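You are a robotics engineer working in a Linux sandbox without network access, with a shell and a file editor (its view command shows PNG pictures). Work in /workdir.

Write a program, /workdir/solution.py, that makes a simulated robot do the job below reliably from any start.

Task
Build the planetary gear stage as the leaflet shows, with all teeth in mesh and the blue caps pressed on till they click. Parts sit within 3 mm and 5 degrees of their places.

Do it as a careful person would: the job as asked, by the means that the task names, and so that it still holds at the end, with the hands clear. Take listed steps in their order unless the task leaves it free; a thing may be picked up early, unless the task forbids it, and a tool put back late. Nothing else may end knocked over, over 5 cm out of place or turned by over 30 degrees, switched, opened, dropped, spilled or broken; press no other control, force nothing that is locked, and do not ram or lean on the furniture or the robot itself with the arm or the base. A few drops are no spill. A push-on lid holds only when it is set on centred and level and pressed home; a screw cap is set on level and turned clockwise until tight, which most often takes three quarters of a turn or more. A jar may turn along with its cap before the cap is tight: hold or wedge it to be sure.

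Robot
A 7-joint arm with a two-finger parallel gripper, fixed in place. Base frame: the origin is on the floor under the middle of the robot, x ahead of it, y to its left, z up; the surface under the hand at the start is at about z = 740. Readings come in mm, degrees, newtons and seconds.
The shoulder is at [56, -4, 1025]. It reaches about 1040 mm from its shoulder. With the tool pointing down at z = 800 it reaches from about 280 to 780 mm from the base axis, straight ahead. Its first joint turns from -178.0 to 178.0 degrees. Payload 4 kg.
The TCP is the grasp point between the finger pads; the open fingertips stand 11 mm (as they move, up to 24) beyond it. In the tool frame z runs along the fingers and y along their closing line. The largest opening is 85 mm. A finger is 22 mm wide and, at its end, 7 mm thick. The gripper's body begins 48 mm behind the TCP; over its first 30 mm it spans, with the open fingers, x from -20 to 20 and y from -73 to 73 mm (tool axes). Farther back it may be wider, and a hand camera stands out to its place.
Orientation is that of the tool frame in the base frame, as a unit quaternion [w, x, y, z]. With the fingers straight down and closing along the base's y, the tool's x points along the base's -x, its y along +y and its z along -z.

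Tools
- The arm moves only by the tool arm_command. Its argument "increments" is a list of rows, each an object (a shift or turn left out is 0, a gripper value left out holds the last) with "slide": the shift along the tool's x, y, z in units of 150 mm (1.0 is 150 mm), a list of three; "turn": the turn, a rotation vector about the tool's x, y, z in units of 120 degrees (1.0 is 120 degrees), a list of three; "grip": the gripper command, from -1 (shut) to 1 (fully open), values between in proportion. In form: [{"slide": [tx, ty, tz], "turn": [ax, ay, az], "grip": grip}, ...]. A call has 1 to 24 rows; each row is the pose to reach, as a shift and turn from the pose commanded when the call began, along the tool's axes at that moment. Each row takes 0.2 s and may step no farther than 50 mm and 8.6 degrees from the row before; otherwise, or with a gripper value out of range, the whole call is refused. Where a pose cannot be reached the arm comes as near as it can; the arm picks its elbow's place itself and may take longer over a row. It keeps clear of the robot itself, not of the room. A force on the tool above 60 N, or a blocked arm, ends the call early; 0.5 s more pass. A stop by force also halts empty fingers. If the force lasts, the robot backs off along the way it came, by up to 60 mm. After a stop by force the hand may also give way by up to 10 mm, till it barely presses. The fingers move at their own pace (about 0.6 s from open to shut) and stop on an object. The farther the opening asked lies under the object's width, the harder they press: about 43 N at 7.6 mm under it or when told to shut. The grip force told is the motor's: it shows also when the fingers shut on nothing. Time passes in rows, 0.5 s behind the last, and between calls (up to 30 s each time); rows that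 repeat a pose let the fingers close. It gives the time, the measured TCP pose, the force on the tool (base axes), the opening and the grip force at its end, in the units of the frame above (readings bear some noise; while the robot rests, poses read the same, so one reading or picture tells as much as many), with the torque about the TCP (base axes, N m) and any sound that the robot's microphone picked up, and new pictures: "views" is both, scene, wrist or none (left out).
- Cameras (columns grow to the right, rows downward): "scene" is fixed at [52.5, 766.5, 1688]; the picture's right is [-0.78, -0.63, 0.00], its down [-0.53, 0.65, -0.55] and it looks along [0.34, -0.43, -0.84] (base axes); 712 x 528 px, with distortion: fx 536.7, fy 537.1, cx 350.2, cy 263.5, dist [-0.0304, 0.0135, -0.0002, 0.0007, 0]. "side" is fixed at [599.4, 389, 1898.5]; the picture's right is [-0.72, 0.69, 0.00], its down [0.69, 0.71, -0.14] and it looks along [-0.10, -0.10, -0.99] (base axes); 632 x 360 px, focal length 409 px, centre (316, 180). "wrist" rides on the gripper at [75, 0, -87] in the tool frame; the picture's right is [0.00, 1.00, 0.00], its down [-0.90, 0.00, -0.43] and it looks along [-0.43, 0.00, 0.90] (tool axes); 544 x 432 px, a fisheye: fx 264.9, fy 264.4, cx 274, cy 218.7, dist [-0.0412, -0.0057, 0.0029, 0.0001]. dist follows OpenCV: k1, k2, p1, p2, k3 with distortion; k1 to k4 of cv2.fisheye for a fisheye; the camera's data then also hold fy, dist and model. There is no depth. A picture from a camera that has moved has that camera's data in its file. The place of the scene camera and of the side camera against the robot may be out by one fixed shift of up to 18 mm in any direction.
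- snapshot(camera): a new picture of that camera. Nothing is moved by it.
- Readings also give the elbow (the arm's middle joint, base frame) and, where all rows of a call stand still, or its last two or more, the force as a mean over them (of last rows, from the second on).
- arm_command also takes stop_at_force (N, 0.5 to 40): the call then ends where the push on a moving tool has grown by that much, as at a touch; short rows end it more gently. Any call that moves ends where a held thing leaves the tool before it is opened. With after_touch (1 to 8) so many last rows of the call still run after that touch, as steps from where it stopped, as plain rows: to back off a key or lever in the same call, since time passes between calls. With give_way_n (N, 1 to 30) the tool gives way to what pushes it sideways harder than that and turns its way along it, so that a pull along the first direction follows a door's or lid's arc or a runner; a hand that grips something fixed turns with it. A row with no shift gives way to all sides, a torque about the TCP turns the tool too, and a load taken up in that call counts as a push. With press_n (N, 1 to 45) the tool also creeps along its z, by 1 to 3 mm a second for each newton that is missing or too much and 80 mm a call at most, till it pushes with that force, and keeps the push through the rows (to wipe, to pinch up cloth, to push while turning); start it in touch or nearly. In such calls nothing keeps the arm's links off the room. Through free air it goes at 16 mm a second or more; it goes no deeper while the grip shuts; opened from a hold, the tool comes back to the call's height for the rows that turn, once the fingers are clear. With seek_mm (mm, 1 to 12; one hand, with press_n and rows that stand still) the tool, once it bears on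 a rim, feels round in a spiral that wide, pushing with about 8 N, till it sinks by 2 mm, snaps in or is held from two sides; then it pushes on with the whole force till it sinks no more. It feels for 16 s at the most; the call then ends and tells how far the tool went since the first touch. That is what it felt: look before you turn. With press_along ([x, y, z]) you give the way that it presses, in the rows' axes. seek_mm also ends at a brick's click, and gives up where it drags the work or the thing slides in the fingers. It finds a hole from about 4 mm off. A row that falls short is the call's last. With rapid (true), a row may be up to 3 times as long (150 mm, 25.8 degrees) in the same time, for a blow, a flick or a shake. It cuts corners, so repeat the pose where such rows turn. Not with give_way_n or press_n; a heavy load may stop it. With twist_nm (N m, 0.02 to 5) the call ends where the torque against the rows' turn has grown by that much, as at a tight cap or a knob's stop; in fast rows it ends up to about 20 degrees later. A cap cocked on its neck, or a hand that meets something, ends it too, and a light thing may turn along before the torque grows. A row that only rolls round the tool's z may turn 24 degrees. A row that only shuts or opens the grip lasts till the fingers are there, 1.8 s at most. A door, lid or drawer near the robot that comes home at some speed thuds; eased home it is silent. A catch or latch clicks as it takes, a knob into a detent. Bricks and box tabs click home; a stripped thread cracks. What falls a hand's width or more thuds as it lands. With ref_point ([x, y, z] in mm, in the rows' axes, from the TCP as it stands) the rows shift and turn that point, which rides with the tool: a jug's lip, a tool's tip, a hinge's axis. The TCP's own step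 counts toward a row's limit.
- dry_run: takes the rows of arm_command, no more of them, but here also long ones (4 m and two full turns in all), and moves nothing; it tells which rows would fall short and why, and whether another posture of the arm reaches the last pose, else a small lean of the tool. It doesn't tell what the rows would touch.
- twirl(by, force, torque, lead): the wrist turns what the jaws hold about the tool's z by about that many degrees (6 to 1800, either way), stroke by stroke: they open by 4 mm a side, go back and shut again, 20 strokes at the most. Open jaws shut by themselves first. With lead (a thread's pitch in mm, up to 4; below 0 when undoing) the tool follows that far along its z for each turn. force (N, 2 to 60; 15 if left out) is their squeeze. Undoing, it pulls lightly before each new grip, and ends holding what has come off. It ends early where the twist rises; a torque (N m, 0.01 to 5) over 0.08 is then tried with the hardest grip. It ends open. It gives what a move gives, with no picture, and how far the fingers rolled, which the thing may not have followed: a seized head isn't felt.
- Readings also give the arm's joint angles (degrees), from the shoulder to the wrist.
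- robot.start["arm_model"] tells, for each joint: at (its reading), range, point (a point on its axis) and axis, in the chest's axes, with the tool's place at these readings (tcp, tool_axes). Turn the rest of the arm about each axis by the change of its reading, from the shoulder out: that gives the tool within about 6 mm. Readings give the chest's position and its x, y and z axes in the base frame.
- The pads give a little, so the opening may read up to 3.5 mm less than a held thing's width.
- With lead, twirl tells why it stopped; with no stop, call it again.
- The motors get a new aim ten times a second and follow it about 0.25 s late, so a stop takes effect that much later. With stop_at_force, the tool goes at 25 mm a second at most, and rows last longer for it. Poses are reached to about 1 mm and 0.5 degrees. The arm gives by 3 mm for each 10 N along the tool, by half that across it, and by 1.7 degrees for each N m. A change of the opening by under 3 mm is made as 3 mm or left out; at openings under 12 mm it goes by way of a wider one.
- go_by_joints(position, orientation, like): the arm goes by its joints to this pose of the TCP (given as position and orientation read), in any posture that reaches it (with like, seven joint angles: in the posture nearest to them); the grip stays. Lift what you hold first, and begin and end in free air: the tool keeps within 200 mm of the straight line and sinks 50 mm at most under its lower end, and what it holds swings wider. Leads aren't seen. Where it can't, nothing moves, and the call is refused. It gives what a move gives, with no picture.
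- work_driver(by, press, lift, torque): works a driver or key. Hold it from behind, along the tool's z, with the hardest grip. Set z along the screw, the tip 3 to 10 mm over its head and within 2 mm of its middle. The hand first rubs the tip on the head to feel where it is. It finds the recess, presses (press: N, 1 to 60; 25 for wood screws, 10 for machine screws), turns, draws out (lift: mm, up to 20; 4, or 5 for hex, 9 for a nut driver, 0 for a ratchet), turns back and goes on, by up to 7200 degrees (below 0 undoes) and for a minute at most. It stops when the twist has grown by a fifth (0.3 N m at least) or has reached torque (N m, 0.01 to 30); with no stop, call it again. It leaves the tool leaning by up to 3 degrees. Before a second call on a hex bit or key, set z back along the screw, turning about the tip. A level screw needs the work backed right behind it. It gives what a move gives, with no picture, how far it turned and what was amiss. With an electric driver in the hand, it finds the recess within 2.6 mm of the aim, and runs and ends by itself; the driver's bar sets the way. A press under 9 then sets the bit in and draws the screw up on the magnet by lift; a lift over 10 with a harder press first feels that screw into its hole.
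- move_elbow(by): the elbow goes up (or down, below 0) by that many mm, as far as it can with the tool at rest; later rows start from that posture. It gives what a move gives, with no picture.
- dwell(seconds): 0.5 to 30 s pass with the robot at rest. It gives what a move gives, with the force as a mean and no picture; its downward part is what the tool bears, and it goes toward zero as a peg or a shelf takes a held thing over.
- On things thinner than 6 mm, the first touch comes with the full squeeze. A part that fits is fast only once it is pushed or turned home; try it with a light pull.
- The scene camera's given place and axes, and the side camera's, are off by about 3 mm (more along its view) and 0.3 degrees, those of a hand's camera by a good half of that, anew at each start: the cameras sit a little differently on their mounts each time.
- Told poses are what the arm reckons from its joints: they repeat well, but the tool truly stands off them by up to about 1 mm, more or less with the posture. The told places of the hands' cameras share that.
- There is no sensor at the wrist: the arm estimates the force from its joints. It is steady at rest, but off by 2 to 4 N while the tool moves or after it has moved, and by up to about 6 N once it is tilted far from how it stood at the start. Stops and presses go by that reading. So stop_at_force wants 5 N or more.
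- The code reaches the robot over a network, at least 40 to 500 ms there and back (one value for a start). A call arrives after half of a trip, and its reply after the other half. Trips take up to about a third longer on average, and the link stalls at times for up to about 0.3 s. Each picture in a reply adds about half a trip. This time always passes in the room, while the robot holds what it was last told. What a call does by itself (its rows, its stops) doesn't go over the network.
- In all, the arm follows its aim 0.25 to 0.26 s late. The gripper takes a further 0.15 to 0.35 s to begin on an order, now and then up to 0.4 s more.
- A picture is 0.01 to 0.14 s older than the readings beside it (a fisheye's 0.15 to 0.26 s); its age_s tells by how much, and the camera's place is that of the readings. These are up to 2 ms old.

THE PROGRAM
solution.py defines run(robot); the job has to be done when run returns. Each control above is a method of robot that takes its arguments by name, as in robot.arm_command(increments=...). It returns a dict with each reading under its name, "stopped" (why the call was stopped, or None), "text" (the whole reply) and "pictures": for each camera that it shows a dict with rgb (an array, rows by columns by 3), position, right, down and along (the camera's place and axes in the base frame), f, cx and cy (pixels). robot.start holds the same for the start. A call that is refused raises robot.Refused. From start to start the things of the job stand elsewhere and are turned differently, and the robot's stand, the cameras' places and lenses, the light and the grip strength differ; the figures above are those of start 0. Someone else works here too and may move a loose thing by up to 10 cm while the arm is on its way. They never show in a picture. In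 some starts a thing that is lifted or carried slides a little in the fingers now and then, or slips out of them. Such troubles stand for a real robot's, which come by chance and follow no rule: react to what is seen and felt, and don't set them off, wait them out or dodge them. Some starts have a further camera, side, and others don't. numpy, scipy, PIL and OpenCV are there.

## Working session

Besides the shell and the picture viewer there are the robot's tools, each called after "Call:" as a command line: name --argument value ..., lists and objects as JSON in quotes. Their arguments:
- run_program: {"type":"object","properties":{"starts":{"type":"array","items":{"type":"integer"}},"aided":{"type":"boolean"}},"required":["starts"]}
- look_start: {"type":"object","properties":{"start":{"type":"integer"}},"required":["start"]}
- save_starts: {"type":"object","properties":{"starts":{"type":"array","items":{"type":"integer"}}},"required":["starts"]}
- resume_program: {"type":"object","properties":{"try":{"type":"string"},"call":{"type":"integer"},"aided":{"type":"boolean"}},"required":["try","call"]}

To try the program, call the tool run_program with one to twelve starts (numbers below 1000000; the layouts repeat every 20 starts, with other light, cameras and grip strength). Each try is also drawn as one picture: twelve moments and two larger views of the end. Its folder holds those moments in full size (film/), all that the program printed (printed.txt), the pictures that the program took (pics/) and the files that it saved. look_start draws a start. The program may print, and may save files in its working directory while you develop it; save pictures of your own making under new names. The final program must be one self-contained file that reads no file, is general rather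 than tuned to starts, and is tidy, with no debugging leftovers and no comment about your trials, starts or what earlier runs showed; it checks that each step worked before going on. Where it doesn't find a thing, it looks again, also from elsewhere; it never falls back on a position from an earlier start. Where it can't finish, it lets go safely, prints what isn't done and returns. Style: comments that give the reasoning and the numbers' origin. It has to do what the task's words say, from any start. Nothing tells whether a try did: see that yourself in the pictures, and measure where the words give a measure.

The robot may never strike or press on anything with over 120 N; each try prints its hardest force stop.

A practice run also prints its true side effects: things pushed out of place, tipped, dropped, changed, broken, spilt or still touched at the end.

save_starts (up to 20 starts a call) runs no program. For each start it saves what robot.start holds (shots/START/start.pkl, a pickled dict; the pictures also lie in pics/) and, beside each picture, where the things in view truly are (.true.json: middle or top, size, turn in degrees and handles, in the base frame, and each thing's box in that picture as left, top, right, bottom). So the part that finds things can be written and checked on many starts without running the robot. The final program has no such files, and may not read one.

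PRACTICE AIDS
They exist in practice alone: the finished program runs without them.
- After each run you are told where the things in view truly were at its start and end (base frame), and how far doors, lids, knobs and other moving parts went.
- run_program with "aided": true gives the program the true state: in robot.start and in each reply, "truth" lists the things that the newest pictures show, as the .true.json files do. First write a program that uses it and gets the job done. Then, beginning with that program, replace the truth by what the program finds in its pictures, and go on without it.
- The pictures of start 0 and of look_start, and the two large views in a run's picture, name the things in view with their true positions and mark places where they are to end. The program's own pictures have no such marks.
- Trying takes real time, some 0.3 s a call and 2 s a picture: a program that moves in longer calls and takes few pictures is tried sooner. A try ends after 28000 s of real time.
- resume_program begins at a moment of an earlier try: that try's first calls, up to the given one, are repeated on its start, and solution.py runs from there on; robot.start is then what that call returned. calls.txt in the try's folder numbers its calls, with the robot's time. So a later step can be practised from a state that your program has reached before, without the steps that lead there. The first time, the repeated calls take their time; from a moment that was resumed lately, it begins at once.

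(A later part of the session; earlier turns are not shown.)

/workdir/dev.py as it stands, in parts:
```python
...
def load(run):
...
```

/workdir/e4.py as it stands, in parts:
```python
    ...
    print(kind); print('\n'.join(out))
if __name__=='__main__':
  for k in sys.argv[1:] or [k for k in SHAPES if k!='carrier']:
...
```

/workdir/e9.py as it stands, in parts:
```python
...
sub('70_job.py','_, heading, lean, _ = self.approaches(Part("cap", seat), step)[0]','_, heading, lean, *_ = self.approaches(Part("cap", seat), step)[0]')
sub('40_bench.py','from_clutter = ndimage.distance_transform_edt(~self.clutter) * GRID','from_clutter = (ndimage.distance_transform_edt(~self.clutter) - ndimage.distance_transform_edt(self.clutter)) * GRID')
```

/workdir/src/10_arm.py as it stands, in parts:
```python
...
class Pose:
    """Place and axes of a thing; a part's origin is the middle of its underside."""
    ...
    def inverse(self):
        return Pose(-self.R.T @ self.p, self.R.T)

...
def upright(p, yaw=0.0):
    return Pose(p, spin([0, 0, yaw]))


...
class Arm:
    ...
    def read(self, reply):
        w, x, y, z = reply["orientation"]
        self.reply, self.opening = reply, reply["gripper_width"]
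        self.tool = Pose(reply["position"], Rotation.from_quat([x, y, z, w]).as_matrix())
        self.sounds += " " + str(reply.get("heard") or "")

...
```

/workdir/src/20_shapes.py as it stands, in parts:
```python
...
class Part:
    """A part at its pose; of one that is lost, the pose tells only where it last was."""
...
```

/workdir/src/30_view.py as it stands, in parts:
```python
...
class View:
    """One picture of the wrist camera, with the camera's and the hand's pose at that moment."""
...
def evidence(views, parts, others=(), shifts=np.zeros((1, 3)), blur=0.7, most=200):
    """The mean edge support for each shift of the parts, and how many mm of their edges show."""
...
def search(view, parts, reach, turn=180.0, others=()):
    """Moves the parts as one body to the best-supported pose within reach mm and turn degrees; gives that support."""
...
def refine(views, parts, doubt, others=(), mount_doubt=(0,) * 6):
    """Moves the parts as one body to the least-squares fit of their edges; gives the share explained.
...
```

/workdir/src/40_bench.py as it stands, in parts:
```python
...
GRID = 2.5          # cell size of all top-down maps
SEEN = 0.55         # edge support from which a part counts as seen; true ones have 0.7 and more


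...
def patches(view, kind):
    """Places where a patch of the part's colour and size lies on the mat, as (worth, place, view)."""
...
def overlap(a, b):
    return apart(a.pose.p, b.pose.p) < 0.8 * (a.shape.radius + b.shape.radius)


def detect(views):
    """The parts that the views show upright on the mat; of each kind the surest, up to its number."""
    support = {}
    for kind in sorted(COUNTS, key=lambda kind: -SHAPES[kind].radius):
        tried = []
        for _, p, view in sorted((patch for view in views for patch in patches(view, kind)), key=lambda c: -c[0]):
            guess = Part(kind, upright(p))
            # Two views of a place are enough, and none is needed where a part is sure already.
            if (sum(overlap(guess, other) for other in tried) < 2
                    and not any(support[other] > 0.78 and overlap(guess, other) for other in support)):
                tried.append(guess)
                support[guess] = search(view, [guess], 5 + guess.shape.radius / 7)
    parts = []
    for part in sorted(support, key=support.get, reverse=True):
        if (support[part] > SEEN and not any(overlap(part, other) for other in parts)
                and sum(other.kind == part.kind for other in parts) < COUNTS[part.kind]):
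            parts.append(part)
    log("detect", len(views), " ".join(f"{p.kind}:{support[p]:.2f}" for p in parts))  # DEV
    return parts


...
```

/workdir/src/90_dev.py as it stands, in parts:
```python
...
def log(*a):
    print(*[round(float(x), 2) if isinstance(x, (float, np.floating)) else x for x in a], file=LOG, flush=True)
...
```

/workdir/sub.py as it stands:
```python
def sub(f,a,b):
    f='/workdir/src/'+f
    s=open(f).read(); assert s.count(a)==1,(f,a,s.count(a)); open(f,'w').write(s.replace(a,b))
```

View /workdir/v/a.png

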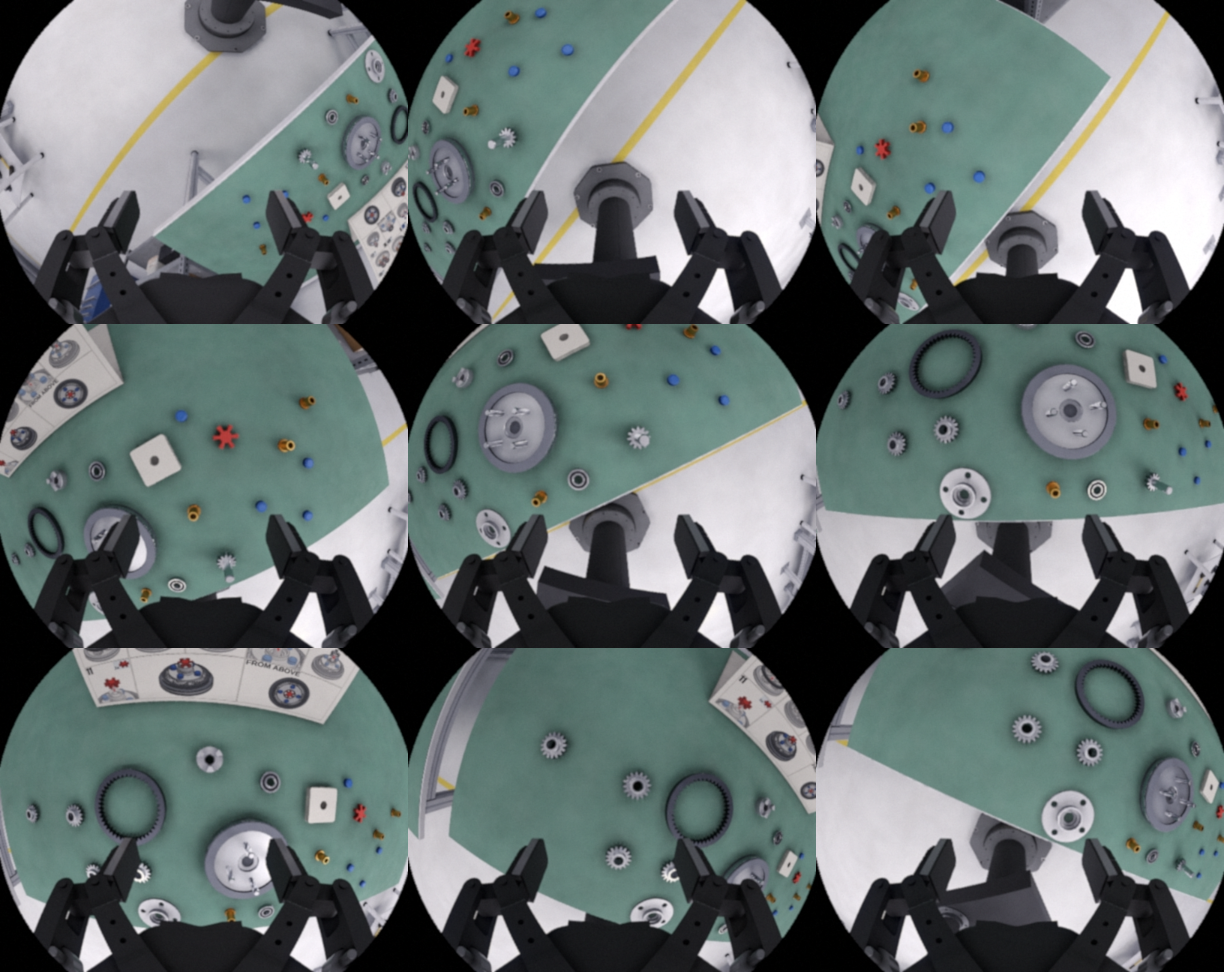

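```bash
cd /workdir; cat > p.py <<'EOF'
from dev import *
from PIL import Image
def survey_views(run, n):
    out=[]
    for f in sorted(glob.glob(f'runs/{run}/pics/*wrist.json'))[1:n+1]:
        j=json.load(open(f)); j['rgb']=np.asarray(Image.open(f[:-4]+'png').convert('RGB'))
        cam=Pose(j['position'],Rotation.from_matrix(np.stack([j['right'],j['down'],j['along']],1)).as_matrix())
        m=Pose([75,0,-87],Rotation.from_matrix(np.array([[0,1,0],[-0.9,0,-0.43],[-0.43,0,0.9]]).T).as_matrix())
        out.append(View(j,cam@m.inverse(),85,m))
    return out
if __name__=='__main__':
  for run in ('032_start51','032_start41','032_start58'):
    V=survey_views(run,8)
    for kind in ('ring','carrier','plate'):
      for w,p,v in sorted((c for v in V for c in patches(v,kind)),key=lambda c:-c[0])[:3]:
        g=Part(kind,upright(p)); s=search(v,[g],5+g.shape.radius/7); p1=g.pose.p.copy()
        s2=search(v,[g],2); p2=g.pose.p.copy()
        refine([v],[g],(2,2,0,0,0,3)); s3=evidence([v],[g])[0][0]
        print(run,kind,round(w,2),p[:2],round(s,2),p1[:2],round(s2,2),p2[:2],round(s3,2),g.pose.p[:2])
EOF
export OMP_NUM_THREADS=1 OPENBLAS_NUM_THREADS=1; python p.py
```

```text
032_start51 ring 0.62 [412.35 519.35] 0.58 [412.35 521.15] 0.58 [411.54 521.15] 0.61 [411.6 520.9]
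032_start51 ring 0.59 [407.55 520.65] 0.58 [408.27 519.57] 0.58 [408.27 519.57] 0.6 [408.76 520.01]
032_start51 ring 0.5 [414.1 521.2] 0.71 [413.38 521.2 ] 0.71 [413.38 521.2 ] 0.75 [412.79 521.43]
032_start51 carrier 0.91 [484.85 311.85] 0.83 [485.63 310.68] 0.83 [485.63 311.41] 0.84 [485.87 311.08]
032_start51 carrier 0.72 [487.9 308.2] 0.81 [487.9  310.16] 0.81 [487.9  309.36] 0.81 [487.66 309.59]
032_start51 carrier 0.46 [480.05 313.15] 0.65 [478.88 313.15] 0.65 [478.88 313.15] 0.62 [481.08 311.64]
032_start51 plate 0.82 [656.6 280.2] 0.17 [644.16 280.2 ] 0.17 [644.16 280.2 ] 0.15 [643.5  279.85]
032_start51 plate 0.69 [267.55 340.65] 0.95 [266.1  337.76] 0.95 [266.1  337.76] 0.95 [266.08 338.52]
032_start51 plate 0.61 [656.6 278.7] 0.18 [645.5  275.78] 0.18 [645.5  275.78] 0.15 [643.62 275.5 ]
032_start41 ring 0.56 [377.2 546.7] 0.68 [376.48 548.5 ] 0.68 [376.48 548.5 ] 0.69 [376.04 548.13]
032_start41 ring 0.56 [375.3 550.2] 0.76 [375.3 550.2] 0.77 [376.07 550.2 ] 0.78 [375.81 549.81]
032_start41 ring 0.53 [374.35 548.55] 0.68 [375.07 548.55] 0.68 [375.07 548.55] 0.69 [375.42 548.74]
032_start41 carrier 0.86 [507.2 369.2] 0.79 [509.16 369.98] 0.81 [509.16 370.72] 0.81 [508.84 370.5 ]
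032_start41 carrier 0.79 [510.55 372.75] 0.9 [509.77 370.79] 0.9 [509.77 370.79] 0.89 [509.47 370.89]
032_start41 carrier 0.58 [509.65 366.65] 0.79 [509.65 369.39] 0.8 [508.79 370.25] 0.8 [509.1  369.94]
032_start41 plate 0.87 [362.2 289.2] 0.97 [363.65 287.75] 0.97 [362.92 287.75] 0.98 [363.26 288.22]
032_start41 plate 0.8 [656.6 277.7] 0.17 [655.15 265.26] 0.18 [655.15 264.03] 0.18 [655.52 263.39]
032_start41 plate 0.57 [658.05 275.25] 0.17 [668.33 278.19] 0.17 [668.33 278.19] 0.12 [669.97 278.5 ]
032_start58 ring 0.76 [643.1 303.5] 0.8 [642.38 303.5 ] 0.81 [642.38 302.74] 0.82 [642.04 303.3 ]
032_start58 ring 0.61 [640.35 302.65] 0.65 [642.15 301.93] 0.65 [641.31 301.93] 0.69 [641.52 301.58]
032_start58 ring 0.53 [641.25 303.05] 0.67 [643.05 302.33] 0.67 [643.05 301.45] 0.7 [643.06 301.87]
032_start58 carrier 0.85 [612.85 113.25] 0.88 [612.85 113.25] 0.88 [613.59 113.25] 0.88 [613.24 113.62]
032_start58 carrier 0.62 [611.7 111.9] 0.84 [613.66 115.03] 0.85 [613.66 115.03] 0.84 [613.62 114.55]
032_start58 carrier 0.55 [613.1 116. ] 0.91 [611.14 114.04] 0.91 [611.14 114.04] 0.91 [611.08 114.23]
032_start58 plate 0.87 [456.25 390.55] 0.98 [456.25 391.42] 0.98 [455.53 391.42] 0.98 [455.72 391.12]
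032_start58 plate 0.84 [660.75 -70.95] 0.19 [672.32 -81.07] 0.19 [671.59 -80.34] 0.18 [672.02 -81.45]
032_start58 plate 0.79 [452.85 390.15] 0.97 [453.72 390.15] 0.97 [453.72 390.92] 0.97 [453.8  390.63]
```

```bash
cd /workdir; cat > stats.py <<'EOF'
import glob,re,collections,sys,numpy as np
S=collections.defaultdict(list)
for d in sorted(sum((glob.glob(f'runs/{a}_*') for a in sys.argv[1:]),[])):
    kind=None
    try: L=open(d+'/log.txt').read().split('\n')
    except: continue
    for i,l in enumerate(L):
        w=l.replace('[',' ').replace(']',' ').split()
        if not w: continue
        nxt=L[i+1] if i+1<len(L) else ''
        if w[0]=='==': kind=w[1]
        elif w[0]=='see' and 'not where' not in nxt: S['see',kind].append((float(w[5]),d[5:]))
        elif w[0]=='stack': S['stack',kind].append((float(w[5]),d[5:]))
        elif w[0]=='held': S['held',kind].append((float(w[9]),d[5:]))
        elif w[0]=='seated': S['seated',kind].append((max(map(float,w[1:10])),d[5:]))
        elif w[0]=='calib': S['calib',''].append((float(w[1]),d[5:]))
        elif w[0]=='pressed': S['pressed',kind].append((-abs(float(w[3])),d[5:]))
for k in sorted(S,key=str):
    v=sorted(S[k]); print(k,len(v),[a for a,_ in v[:4]],v[len(v)//2][0],v[0][1])
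EOF
python stats.py 023 031 032
```

```text
('calib', '') 13 [0.85, 0.85, 0.86, 0.86] 0.87 023_start13
('held', 'bearing') 24 [0.63, 0.84, 0.84, 0.87] 0.94 031_start9
('held', 'bush') 52 [0.79, 0.81, 0.82, 0.82] 0.92 031_start19
('held', 'cap') 44 [0.3, 0.32, 0.33, 0.34] 0.42 031_start18
('held', 'hub') 11 [0.37, 0.5, 0.53, 0.53] 0.54 031_start9
('held', 'planet') 52 [0.54, 0.54, 0.56, 0.57] 0.68 031_start18
('held', 'plate') 11 [0.63, 0.78, 0.79, 0.79] 0.82 031_start9
('held', 'ring') 13 [0.61, 0.67, 0.68, 0.68] 0.72 023_start3
('held', 'star') 11 [0.79, 0.8, 0.81, 0.81] 0.83 031_start18
('held', 'sun') 13 [0.48, 0.54, 0.58, 0.61] 0.66 031_start9
('pressed', 'bearing') 24 [-1.7, -1.57, -1.46, -1.31] -0.97 032_start51
('pressed', 'bush') 52 [-8.44, -7.89, -7.4, -7.07] -2.89 023_start18
('pressed', 'cap') 44 [-4.92, -4.76, -4.49, -4.48] -3.97 031_start19
('pressed', 'hub') 11 [-5.19, -4.16, -3.44, -2.28] -1.03 032_start41
('pressed', 'planet') 52 [-2.94, -2.91, -2.82, -2.79] -1.5 023_start18
('pressed', 'plate') 11 [-3.34, -3.34, -2.88, -2.66] -2.4 031_start19
('pressed', 'ring') 11 [-0.73, -0.65, -0.51, -0.37] -0.34 023_start13
('pressed', 'star') 11 [-3.81, -3.12, -3.07, -2.7] -1.47 023_start13
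('pressed', 'sun') 13 [-1.48, -1.37, -0.96, -0.94] -0.68 031_start9
('seated', 'bearing') 24 [0.79, 0.8, 0.88, 0.89] 0.94 031_start9
('seated', 'bush') 52 [0.58, 0.59, 0.6, 0.62] 0.76 031_start19
('seated', 'cap') 44 [0.66, 0.68, 0.69, 0.69] 0.77 023_start13
('seated', 'hub') 11 [0.4, 0.42, 0.46, 0.47] 0.49 031_start19
('seated', 'planet') 52 [0.39, 0.43, 0.48, 0.49] 0.63 031_start9
('seated', 'plate') 11 [0.69, 0.83, 0.83, 0.85] 0.85 031_start9
('seated', 'ring') 11 [0.59, 0.62, 0.63, 0.65] 0.66 032_start51
('seated', 'star') 11 [0.86, 0.89, 0.89, 0.9] 0.91 031_start19
('seated', 'sun') 13 [0.55, 0.61, 0.65, 0.65] 0.69 031_start9
('see', 'bearing') 58 [0.86, 0.89, 0.91, 0.93] 0.99 031_start9
('see', 'bush') 135 [0.68, 0.73, 0.73, 0.74] 0.93 031_start9
('see', 'cap') 108 [0.69, 0.69, 0.7, 0.7] 0.77 023_start3
('see', 'hub') 29 [0.77, 0.78, 0.8, 0.8] 0.91 031_start12
('see', 'planet') 141 [0.85, 0.86, 0.86, 0.86] 0.95 032_start43
('see', 'plate') 22 [0.93, 0.94, 0.94, 0.94] 0.98 032_start51
('see', 'ring') 54 [0.76, 0.76, 0.76, 0.76] 0.89 023_start18
('see', 'star') 30 [0.92, 0.93, 0.93, 0.93] 0.97 031_start19
('see', 'sun') 38 [0.88, 0.88, 0.88, 0.89] 0.97 023_start6
('stack', 'bearing') 77 [0.61, 0.61, 0.62, 0.62] 0.77 031_start12
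('stack', 'bush') 176 [0.57, 0.59, 0.59, 0.61] 0.75 031_start18
('stack', 'cap') 144 [0.52, 0.54, 0.55, 0.55] 0.65 032_start41
('stack', 'hub') 37 [0.61, 0.62, 0.63, 0.64] 0.66 031_start12
('stack', 'planet') 175 [0.61, 0.62, 0.63, 0.63] 0.72 032_start41
('stack', 'plate') 33 [0.54, 0.57, 0.59, 0.59] 0.65 032_start58
('stack', 'ring') 49 [0.56, 0.59, 0.62, 0.63] 0.72 032_start58
('stack', 'star') 37 [0.56, 0.57, 0.58, 0.59] 0.63 031_start12
('stack', 'sun') 44 [0.82, 0.82, 0.82, 0.83] 0.88 031_start19
('stack', None) 13 [0.88, 0.9, 0.91, 0.91] 0.91 032_start51
```

```bash
cd /workdir; python - <<'EOF'
from sub import sub
sub('40_bench.py', '''        if (support[part] > SEEN and not any(overlap(part, other) for other in parts)
''', '''        if (support[part] > GLIMPSED and not any(overlap(part, other) for other in parts)
''')
sub('40_bench.py', '''SEEN = 0.55         # edge support from which a part counts as seen; true ones have 0.7 and more
''', '''# Edge support from which a part counts as there.  True ones have 0.6 or more from afar, 0.7 or more from close by.
GLIMPSED, SEEN = 0.45, 0.55
''')
EOF
cat src/*.py > solution.py; ls v | head -80 | tr '\n' ' '; ls pics data | head -30 | tr '\n' ' '
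```

```text
a.png b.png c.png d.png insp.png sc0.png sc12.png sc16.png sc4.png sc8.png data: s0.pkl s1.pkl s13.pkl s15.pkl s2.pkl s5.pkl s6.pkl s7.pkl  pics: 
```

```bash
cd /workdir && wc -l src/*.py solution.py && ls runs | tail -15
```

```text
   278 src/10_arm.py
   217 src/20_shapes.py
   214 src/30_view.py
   270 src/40_bench.py
   220 src/50_scout.py
   241 src/60_hand.py
   257 src/70_job.py
    83 src/90_dev.py
  1780 solution.py
  3560 total
028_start6
029_start6
030_start6
031_start12
031_start18
031_start19
031_start9
032_start41
032_start43
032_start46
032_start51
032_start58
032_start59
034_start106
034_start46
```

```bash
cd /workdir && cat src/10_arm.py src/20_shapes.py
```

```text
"""Builds the planetary gear stage.

The wrist camera finds each part by fitting a model of its edges to the pictures.  A part is taken,
measured in the fingers, lined up with its seat in one picture that shows both, let down under a
force limit and pressed home.  Depth, sound and a further picture tell whether it sits.  A part that
is not where it was, slides or falls is searched for, stood up if it lies, and taken again.

Lengths are in mm, angles in degrees, forces in N.
"""
import collections
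import contextlib
import functools
import itertools
import math

import cv2
import numpy as np
from scipy import ndimage
from scipy.spatial.transform import Rotation

BENCH_Z = 740.0                             # from the task; the calibration refines it
SHOULDER = np.array([60.0, 0.0, 1025.0])    # where the arm model's first two axes cross
UP = np.array([0.0, 0.0, 1.0])


class Mishap(Exception):
    """Something went wrong that another attempt can put right."""


class GiveUp(Exception):
    """The job cannot go on."""


# ---------------------------------------------------------------------------------------- geometry

def wrap(angle, period=360.0):
    return (angle + period / 2) % period - period / 2


def towards(angle):
    return np.array([math.cos(math.radians(angle)), math.sin(math.radians(angle)), 0.0])


def direction_of(vector):
    return math.degrees(math.atan2(vector[1], vector[0]))


def spin(vector):
    return Rotation.from_rotvec(np.asarray(vector, float), degrees=True).as_matrix()


def spin_of(matrix):
    return Rotation.from_matrix(matrix).as_rotvec(degrees=True)


def bearing_of(point):
    return direction_of(point - SHOULDER)


def apart(a, b):
    """Distance as seen from above."""
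    return np.linalg.norm(a[..., :2] - b[..., :2], axis=-1)


def raised(point, z):
    return np.array([point[0], point[1], z])


def polar(distance, bearing, z):
    return raised(SHOULDER + distance * towards(bearing), z)


class Pose:
    """Place and axes of a thing; a part's origin is the middle of its underside."""

    def __init__(self, p, R=None):
        self.p = np.array(p, float)
        self.R = np.eye(3) if R is None else R

    def __matmul__(self, other):
        return Pose(self.p + self.R @ other.p, self.R @ other.R)

    def inverse(self):
        return Pose(-self.R.T @ self.p, self.R.T)

    def place(self, points):
        return points @ self.R.T + self.p

    def local(self, points):
        return (points - self.p) @ self.R

    @property
    def yaw(self):
        return direction_of(self.R[:, 0])

    @property
    def tilt(self):
        return math.degrees(math.acos(np.clip(self.R[2, 2], -1, 1)))


def upright(p, yaw=0.0):
    return Pose(p, spin([0, 0, yaw]))


def turning(point, vector):
    """The motion that turns things about a point by this rotation vector."""
    return Pose(point, spin(vector)) @ Pose(-point)


# ------------------------------------------------------------------------------------ arm and hand

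def hand_axes(heading, lean=0.0):
    """Fingers down, the camera's side towards `heading`; a lean swings the fingertips that way."""
    return spin([0, 0, heading]) @ spin([0, -lean, 0]) @ np.diag([1.0, -1.0, -1.0])


def heading_at(point, heading):
    """The same heading, counted so that the wrist is wound up least with the hand at this point."""
    return bearing_of(point) + wrap(heading - bearing_of(point))


def parking_place(bearing):
    """High above the parts and well before the leaflet."""
    return polar(420, bearing, BENCH_Z + 260)


def reachable(p, heading, lean):
    """Whether the arm has this pose with some reserve, with its elbow up.

    The wrist lies 309.5 mm behind the TCP and at most 735 mm from the shoulder (arm model).  The last
    joint ends at 175 degrees, and the one before it lets the fingers lean inward by about 30.
    """
    fingers = hand_axes(heading, lean)[:, 2]
    wrist = p - 309.5 * fingers
    return (np.linalg.norm(wrist - SHOULDER) < 724 and apart(wrist, SHOULDER) > 230
            and abs(heading_at(p, heading) - bearing_of(wrist)) <= 160 and fingers @ towards(bearing_of(wrist)) > -0.5)


def tip_length(opening):
    """How far the fingertips stand beyond the TCP; they swing on a linkage (measured by touch)."""
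    return float(np.interp(opening, [17, 30, 43, 64, 85], [24.0, 23.6, 22.1, 17.8, 11.0]))


def grip_value(opening):
    """The gripper command that gives this opening (measured on the empty gripper)."""
    return float(np.interp(opening, [0, 3.6, 8.5, 17.0, 30.0, 42.4, 64.2, 85],
                           [-1, -0.9, -0.8, -0.6, -0.3, 0, 0.5, 1]))


def gripper_boxes(opening):
    """Fingers, linkage and palm as (low corner, high corner) in the tool frame; sizes from the task."""
    half, tip = opening / 2, tip_length(opening)
    right = [((-11, half, tip - 38), (11, half + 7, tip)), ((-8, half + 6, tip - 50), (8, half + 14, tip - 16)),
             ((-19, half, -120), (19, half + 17, tip - 46)), ((-10, half, -120), (10, half + 40, tip - 48))]
    left = [((low[0], -high[1], low[2]), (high[0], -low[1], high[2])) for low, high in right]
    return np.array([*right, *left, ((-25, -50, -120), (25, 50, -52))], float)


@functools.lru_cache(maxsize=None)
def hand_points(opening):
    """Points all over the gripper, the camera boxes on either side of it and the wrist."""
    boxes = [*gripper_boxes(opening), ((-95, -18, -110), (95, 18, -70)), ((-50, -50, -360), (75, 50, -140))]
    points = []
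    for low, high in boxes:
        spacing = max(6.0, -high[2] / 4)        # finest at the fingers, which go between things
        points += itertools.product(*(np.linspace(a, b, 2 + int((b - a) / spacing)) for a, b in zip(low, high)))
    return np.array(points)


class Arm:
    """Moves the TCP through poses given as (place, heading, lean), and notices what goes wrong on the way."""
    ROW_LENGTH, ROW_TURN, ROWS = 44.0, 7.5, 22      # a little under the limits of arm_command

    def __init__(self, robot):
        self.robot = robot
        self.held_width, self.pace, self.sounds = None, 1.0, ""
        self.read(robot.start)
        self.aim_at_reading()

    def read(self, reply):
        w, x, y, z = reply["orientation"]
        self.reply, self.opening = reply, reply["gripper_width"]
        self.tool = Pose(reply["position"], Rotation.from_quat([x, y, z, w]).as_matrix())
        self.sounds += " " + str(reply.get("heard") or "")

    def aim_at_reading(self):
        """Rows count from the commanded pose, `aim`; after a stop that is the measured one."""
        self.aim, self.readings = self.tool, 1
        R = self.tool.R
        self.heading = heading_at(self.tool.p, direction_of(R[:, 1]) + 90)
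        self.lean = math.degrees(math.atan2(R[2, 0], -R[2, 2]))

    def straighten(self):
        """A blocked arm may leave the hand twisted by more than one row can undo."""
        twist = spin_of(self.aim.R.T @ hand_axes(self.heading, self.lean))
        if np.linalg.norm(twist) > 3:
            self.read(self.robot.arm_command(increments=[{"turn": (twist * k / 10 / 120).tolist()} for k in range(1, 11)]))
            self.aim_at_reading()

    def contorted(self):
        """Whether the elbow has swung aside or the wrist has flipped, as happens at large leans."""
        joints = self.reply["joint angles"]
        return abs(joints[2]) > 50 or abs(joints[4]) > 90

    def raise_elbow(self):
        """Into the posture with the elbow on top, at the nearest parking place to which the joints have a way."""
        for bearing in bearing_of(self.tool.p) + np.array([0, -8, 8, -20, 20]):
            x, y, z, w = Rotation.from_matrix(hand_axes(bearing)).as_quat()
            with contextlib.suppress(self.robot.Refused):
                self.read(self.robot.go_by_joints(position=parking_place(bearing).tolist(), orientation=[w, x, y, z],
                                                  like=[bearing, 20, 0, 90, 0, 70, 0]))
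                return self.aim_at_reading()

    def send(self, stops, opening=None, look=False, **options):
        """One call with a row for each stop; tells whether the call was stopped."""
        stops = stops + stops[-1:] * 2 * look       # a picture is up to 0.26 s old, so rest before it
        rows = [{"slide": (self.aim.local(p) / 150).tolist(),
                 "turn": (spin_of(self.aim.R.T @ hand_axes(heading, lean)) / 120).tolist(),
                 **({} if opening is None else {"grip": grip_value(opening)})} for p, heading, lean in stops]
        self.read(self.robot.arm_command(increments=rows, **options, **({"views": "wrist"} if look else {})))
        p, self.heading, self.lean = stops[-1]
        stopped = self.reply["stopped"] or ""
        trace(self, p, options)  # DEV
        if stopped or "press_n" in options or np.linalg.norm(self.tool.p - p) > 5:
            self.aim_at_reading()
        elif "stop_at_force" in options:
            self.aim = Pose(p, hand_axes(self.heading, self.lean))      # a light touch holds the reading back
        else:
            # One reading is off by up to 1 mm; their running mean keeps `aim` from drifting.
            self.readings = min(self.readings + 1, 8)
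            R = hand_axes(self.heading, self.lean)
            self.aim = Pose(p + (self.tool.p - p) / self.readings, spin(spin_of(self.tool.R @ R.T) / self.readings) @ R)
        if self.held_width and ("left the tool" in stopped or self.opening < self.held_width - 3):
            raise Mishap("the part slipped")
        return bool(stopped)

    def rows_to(self, stops, length):
        """Stops from the present aim through these, no farther apart than a row may be."""
        rows, last = [], np.array([*self.aim.p, self.heading, self.lean])
        for p, heading, lean in stops:
            way = np.array([*p, heading, lean]) - last
            count = max(1, math.ceil(max(np.linalg.norm(way[:3]) / length, np.linalg.norm(way[3:]) / self.ROW_TURN)))
            rows += [(v[:3], *v[3:]) for v in last + np.outer(np.arange(1, count + 1) / count, way)]
            last = last + way
        return rows

    def go(self, *stops, opening=None, look=False):
        """Through free air."""
        rows = self.rows_to(stops, self.ROW_LENGTH * (self.pace if self.held_width else 1))
        while rows:
            now, rows = rows[:self.ROWS], rows[self.ROWS:]
            if self.send(now, opening, look and not rows) or np.linalg.norm(self.tool.p - now[-1][0]) > 5:
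                raise Mishap("the arm did not get there")

    def feel(self, stop, force, look=False):
        """Slowly along a straight line, up to a touch; tells whether there was one."""
        length = max(3.0, np.linalg.norm(stop[0] - self.aim.p) / self.ROWS + 0.01)
        return self.send(self.rows_to([stop], length), look=look, stop_at_force=force)

    def press(self, stops, force, **options):
        """Presses along the fingers through these stops, then eases off, or the hand would spring down on release."""
        self.send(stops, press_n=force, **options)
        self.stay(4, press_n=5)

    def back_off(self):
        """Straight up from a released part; the news that it has left the tool may end the first call."""
        for _ in range(3):
            stopped = self.send([self.here(20), self.here(40)])
            self.aim_at_reading()
            if not stopped:
                break

    def here(self, up=0.0):
        return self.aim.p + UP * up, self.heading, self.lean

    def stay(self, rows=1, **options):
        """Rows that stand still, for the fingers, a press or a picture."""
        return self.send([self.here()] * rows, **options)


# -------------------------------------------------------------------------------- the parts' shapes

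def circle(radius, centre=(0, 0), count=180):
    angles = np.linspace(0, 2 * math.pi, count, endpoint=False)
    return np.stack([np.cos(angles), np.sin(angles)], 1) * radius + centre[:2]


def toothed(count, flank):
    """Outline with a tooth on the x axis; flank lists (radius, half width) from root to tip."""
    side = [(r, math.degrees(math.asin(w / r))) for r, w in flank]
    tooth = [(r, -a) for r, a in side] + side[::-1]
    return np.array([r * towards(a + 360 * k / count)[:2] for k in range(count) for r, a in tooth])


def sector(inner, outer, middle, half):
    arc = np.linspace(-half, half, 5)
    return np.array([outer * towards(middle + a)[:2] for a in arc] + [inner * towards(middle - a)[:2] for a in arc])


def resample(outline, spacing):
    """Evenly spaced points of a closed outline and the outline's direction at each."""
    closed = np.vstack([outline, outline[:1]])
    length = np.r_[0, np.cumsum(np.linalg.norm(np.diff(closed, axis=0), axis=1))]
    at = np.linspace(0, length[-1], max(24, round(length[-1] / spacing)), endpoint=False)
    behind, here, ahead = (np.stack([np.interp((at + shift) % length[-1], length, axis) for axis in closed.T], 1)
                           for shift in (-0.4, 0, 0.4))
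    return here, (ahead - behind) / np.linalg.norm(ahead - behind, axis=1, keepdims=True)


def edge_rows(points, z, along, traits):
    """Edges are rows of (point, direction, sign, weight, channel); the inside lies left of the direction."""
    return np.column_stack([points, np.full(len(points), z), along, np.zeros(len(points)),
                            np.tile(traits, (len(points), 1))])


class Tube:
    """An upright hollow cylinder, the building block of all shapes."""

    def __init__(self, inner, outer, low, high, centre=(0, 0)):
        self.inner, self.outer, self.low, self.high, self.centre = inner, outer, low, high, np.array(centre[:2])

    def beside(self, radius):
        return np.maximum(radius - self.outer, self.inner - radius if self.inner else -np.inf)

    def distance(self, points):
        outside = np.stack([self.beside(apart(points, self.centre)),
                            np.maximum(self.low - points[..., 2], points[..., 2] - self.high)])
        return np.linalg.norm(np.maximum(outside, 0), axis=0) + np.minimum(outside.max(0), 0)

    def hides(self, points, eye, margin):
        way = eye - points + 1e-9
        ends = (np.array([[self.low - margin], [self.high + margin]]) - points[:, 2]) / way[:, 2]
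        enter, leave = np.maximum(ends.min(0), 0), np.minimum(ends.max(0), 1)
        start, way = points[:, :2] - self.centre, way[:, :2]
        closest = np.clip(-(start * way).sum(1) / (way * way).sum(1), enter, leave)
        near, *far = (np.linalg.norm(start + way * t[:, None], axis=1) for t in (closest, enter, leave))
        return (enter < leave) & (near < self.outer + margin) & (np.maximum(*far) > self.inner - margin)

    def skin(self, spacing):
        """Points on both ends and on the outer wall."""
        radii = np.linspace(self.inner, self.outer, 2 + int((self.outer - self.inner) / spacing))
        levels = np.linspace(self.low, self.high, 2 + int((self.high - self.low) / spacing))
        rings = [(r, z) for r in radii for z in (self.low, self.high)] + [(self.outer, z) for z in levels[1:-1]]
        return np.array([(*p, z) for r, z in rings for p in circle(r, self.centre, 1 + int(2 * math.pi * r / spacing))])

    def contour(self, eye, traits, ends=True):
        """The edges where the tube ends as seen from this eye."""
        away = eye[:2] - self.centre
        normals = circle(1, count=max(24, round(5 * self.outer)))
        wall_shows = normals @ away > self.outer
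        rows = [np.zeros((0, 9))]
        for z, facing in ((self.low, -1), (self.high, 1)) if ends else ():
            above = np.sign(eye[2] - z)
            rim = normals[wall_shows != (above == facing)]
            rows.append(edge_rows(self.centre + self.outer * rim, z, above * rim[:, ::-1] * [-1, 1], traits))
        for side in (1, -1) if np.linalg.norm(away) > 3 * self.outer else ():
            angle = direction_of(away) + side * math.degrees(math.acos(self.outer / np.linalg.norm(away)))
            rows.append([[*(self.centre + self.outer * towards(angle)[:2]), z, 0, 0, side, *traits]
                         for z in np.arange(self.low + 0.7, self.high, 1.4)])
        return np.vstack(rows)


class Mark:
    """An anticlockwise outline on a part's top (or, `under`, its underside); a number stands for a circle.

    sign: +1 if its inside looks brighter in its channel, -1 if darker, 0 if that changes with the light.
    """

    def __init__(self, outline, z, sign=0, weight=1.0, channel=None, under=False):
        self.outline = circle(outline) if np.isscalar(outline) else outline
        self.z, self.sign, self.weight, self.channel, self.under = z, sign, weight, channel, under


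class Shape:
    """A kind of part.  period: the turn after which it looks the same, 0 if it is round."""

    def __init__(self, colour, period, tubes, marks, posts=()):
        self.colour, self.period, self.tubes, self.posts = colour, period, tubes, posts
        self.reversible = not any(mark.under for mark in marks)      # either side may be up
        widest = max(tubes, key=lambda tube: tube.outer)
        self.radius, self.level, self.height = widest.outer, widest.high, max(tube.high for tube in tubes)
        self.middle = UP * self.height / 2
        self.skin = np.vstack([tube.skin(1.7) for tube in tubes])       # dense enough to fill the bench's map
        self.body = self.skin[::1 + len(self.skin) // 200]
        # It rests on a flat top at those tilts at which its centre of mass is lower than on either side.
        centre = np.average([(tube.low + tube.high) / 2 for tube in tubes],
                            weights=[(tube.outer ** 2 - tube.inner ** 2) * (tube.high - tube.low) for tube in tubes])
        tilts = np.radians(np.arange(181))[:, None]
        lift = (np.sin(tilts) * apart(self.skin, UP) + np.cos(tilts) * (centre - self.skin[:, 2])).max(1)
        self.rests = np.flatnonzero(lift == ndimage.minimum_filter1d(lift, 5))
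        self.marks = []
        for mark in marks:
            points, along = resample(mark.outline, max(1.0, self.radius / 45))
            traits = [mark.sign, mark.weight, CHANNELS.index(mark.channel or colour)]
            side = -1 if mark.under else 1
            self.marks.append((side, edge_rows(points, mark.z, side * along, traits)))

    def distance(self, points):
        return np.min([tube.distance(points) for tube in self.tubes], axis=0)

    def hides(self, points, eye, margin=-0.9):
        """Which points this shape hides; it is shrunk, so that no wall hides the edge that lies on it."""
        return np.any([tube.hides(points, eye, margin) for tube in self.tubes], axis=0)

    def edges(self, eye, up):
        """The edges that show from this eye, in the part's frame; up: how far its axis points up, -1 to 1."""
        sight = (eye - self.middle)[2] / np.linalg.norm(eye - self.middle)
        # Steel is bright where it mirrors the ceiling; its upright faces mirror the mat and hardly show.
        steel, channel = self.colour in ("steel", "dark"), CHANNELS.index(self.colour)
        rows = [rows for side, rows in self.marks if side * sight > 0.35 and (side * up > 0.35 or not steel)]
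        rows = np.vstack(rows + [post.contour(eye, [0, 0.5, channel], ends=False) for post in self.posts]
                         + [np.zeros((0, 9))])
        rows = rows[~self.hides(rows[:, :3], eye)]
        if self.colour in ("bronze", "blue") or min(abs(sight), abs(up)) < 0.55:
            inset = 1.2 * steel         # the last mm of a steel wall mirrors the mat, so the part looks thinner
            thinner = [Tube(0, tube.outer - inset, tube.low + inset / 2, tube.high - inset / 2, tube.centre)
                       for tube in self.tubes]
            contour = np.vstack([tube.contour(eye, [1, 1, channel]) for tube in thinner])
            beyond = 2 * contour[:, :3] - eye       # with the part itself behind it, an edge is no contour
            rows = np.vstack([rows, contour[~self.hides(beyond, eye, -0.9 - inset)]])
        return rows


# Weights of red, green and blue, each divided by the mat's own, that set a material off from the mat.
CHANNEL_WEIGHTS = {"steel": (0.7, -0.3, 0.3), "dark": (1.5, -3.0, 1.5), "bronze": (1.1, -0.3, -0.9),
                   "blue": (-0.2, -0.8, 1.0), "red": (0.8, -0.6, 0.0), "light": (0.3, 0.4, 0.3)}
CHANNELS = list(CHANNEL_WEIGHTS)

# Sizes are those of the parts, measured in calibrated pictures; odd tenths come from their chamfers.
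# The gears have 12, 16 and 44 teeth of module 2.5, which puts the planets (12 + 16) * 1.25 mm out.
PIN_CIRCLE = 35.0
PINS = [PIN_CIRCLE * towards(90 * pin) for pin in range(4)]
SUN_TEETH = toothed(12, [(12.0, 1.7), (14, 2.0), (15.2, 1.8), (17.2, 0.65)])
PLANET_TEETH = toothed(16, [(17.0, 1.95), (18.8, 2.05), (20.2, 1.8), (22.2, 0.7)])
RING_GAPS = toothed(44, [(52.8, 3.05), (55.2, 2.1), (58, 0.7)])
STAR_ARMS = toothed(6, [(9.7, 2.0), (20.1, 3.8)])
JAW_ANGLES = (0, 120, 240)
SHAPES = {
    "carrier": Shape("steel", 90,
                     [Tube(59, 74.5, 0, 26), Tube(18, 60, 0, 20), Tube(10.8, 19, 0, 14),
                      *[Tube(0, 5, 20, 66, pin) for pin in PINS]],
                     [Mark(75, 24.2, +1, channel="dark"), Mark(58.6, 20.5, +1, 0.3), Mark(10.8, 13.5, -1),
                      *[Mark(circle(3.4, pin), 66) for pin in PINS]],
                     posts=[Tube(0, 5, 22, 63, pin) for pin in PINS]),
    "bearing": Shape("steel", 0, [Tube(7.5, 17.5, 0, 11)],
                     [Mark(17.4, 10.4, +1, 0.5), Mark(14.6, 10.8, -1), Mark(10.4, 10.6, +1), Mark(7.7, 10.2, -1, 0.3)]),
    "sun": Shape("steel", 30, [Tube(0, 7.4, 0, 11), Tube(0, 17, 11, 25), Tube(0, 7.4, 25, 75)],
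                 [Mark(SUN_TEETH, 25, +1), Mark(6, 75), Mark(SUN_TEETH, 11, +1, under=True)]),
    "bush": Shape("bronze", 0, [Tube(5, 11, 0.5, 5.6), Tube(5, 8, 5.6, 30.5)],
                  [Mark(7.2, 30.5, +1), Mark(4.9, 30.7, -1), Mark(5, 0, -1, under=True)]),
    "planet": Shape("steel", 22.5, [Tube(8.2, 22, 0, 14), Tube(8.2, 13, 14, 24)],
                    [Mark(PLANET_TEETH, 13.7, +1), Mark(12.2, 24, +1, 0.3), Mark(8.2, 24, -1),
                     Mark(PLANET_TEETH, 0.3, +1, under=True), Mark(8.2, 0, -1, under=True)]),
    "ring": Shape("dark", 360 / 44, [Tube(53, 66, 0, 16)], [Mark(66, 15.7, +1), Mark(RING_GAPS, 15.7, channel="light")]),
    "plate": Shape("steel", 90, [Tube(9, 46, 0, 6), Tube(13, 22, 6, 12), Tube(17.8, 22, 12, 18)],
                   [Mark(45.9, 5.6, +1), Mark(21.7, 17.5, +1, 0.3), Mark(18.1, 17.2, -1, 0.5), Mark(8.8, 5.5, -1, 0.5),
                    *[Mark(circle(5.3, pin), 5.7, -1) for pin in PINS], Mark(45.9, 0.4, +1, under=True),
                    Mark(8.8, 0.5, -1, under=True)]),
    "cap": Shape("blue", 0, [Tube(5, 9.1, 0.1, 11.9), Tube(0, 6, 9.5, 14)],
                 [Mark(6, 14, +1, 0.5, "steel"), Mark(5, 0, -1, under=True)]),
    "hub": Shape("steel", 120, [Tube(7.5, 20, 0, 17), *[Tube(0, 4.5, 17, 29, 15 * towards(a)) for a in JAW_ANGLES]],
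                 [Mark(20, 17, +1), Mark(7.4, 17, -1), *[Mark(sector(10.5, 19.7, a, 15), 28.5, +1, 0.7) for a in JAW_ANGLES],
                  Mark(20, 0.5, +1, under=True), Mark(7.4, 0, -1, under=True)]),
    "star": Shape("red", 60, [Tube(0, 20, 0, 12.5)], [Mark(STAR_ARMS, 12.5, +1)]),
}


class Part:
    """A part at its pose; of one that is lost, the pose tells only where it last was."""

    def __init__(self, kind, pose, lost=False):
        self.kind, self.shape, self.pose, self.lost = kind, SHAPES[kind], pose, lost

    def moved(self, move):
        return Part(self.kind, move @ self.pose)

    @property
    def middle(self):
        return self.pose.place(self.shape.middle)

    @property
    def body(self):
        return self.pose.place(self.shape.body)

    def distance(self, points):
        return self.shape.distance(self.pose.local(points))

    def settle(self):
        """Tips the part into the nearest attitude in which it can rest on the bare bench."""
        change = min(self.shape.rests - self.pose.tilt, key=abs)
        self.pose = turning(self.middle, change * towards(direction_of(self.pose.R[:, 2]) + 90)) @ self.pose
        self.pose.p[2] += BENCH_Z - self.body[:, 2].min()

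    def hides(self, points, eye, **options):
        return self.shape.hides(self.pose.local(points), self.pose.local(eye), **options)
```

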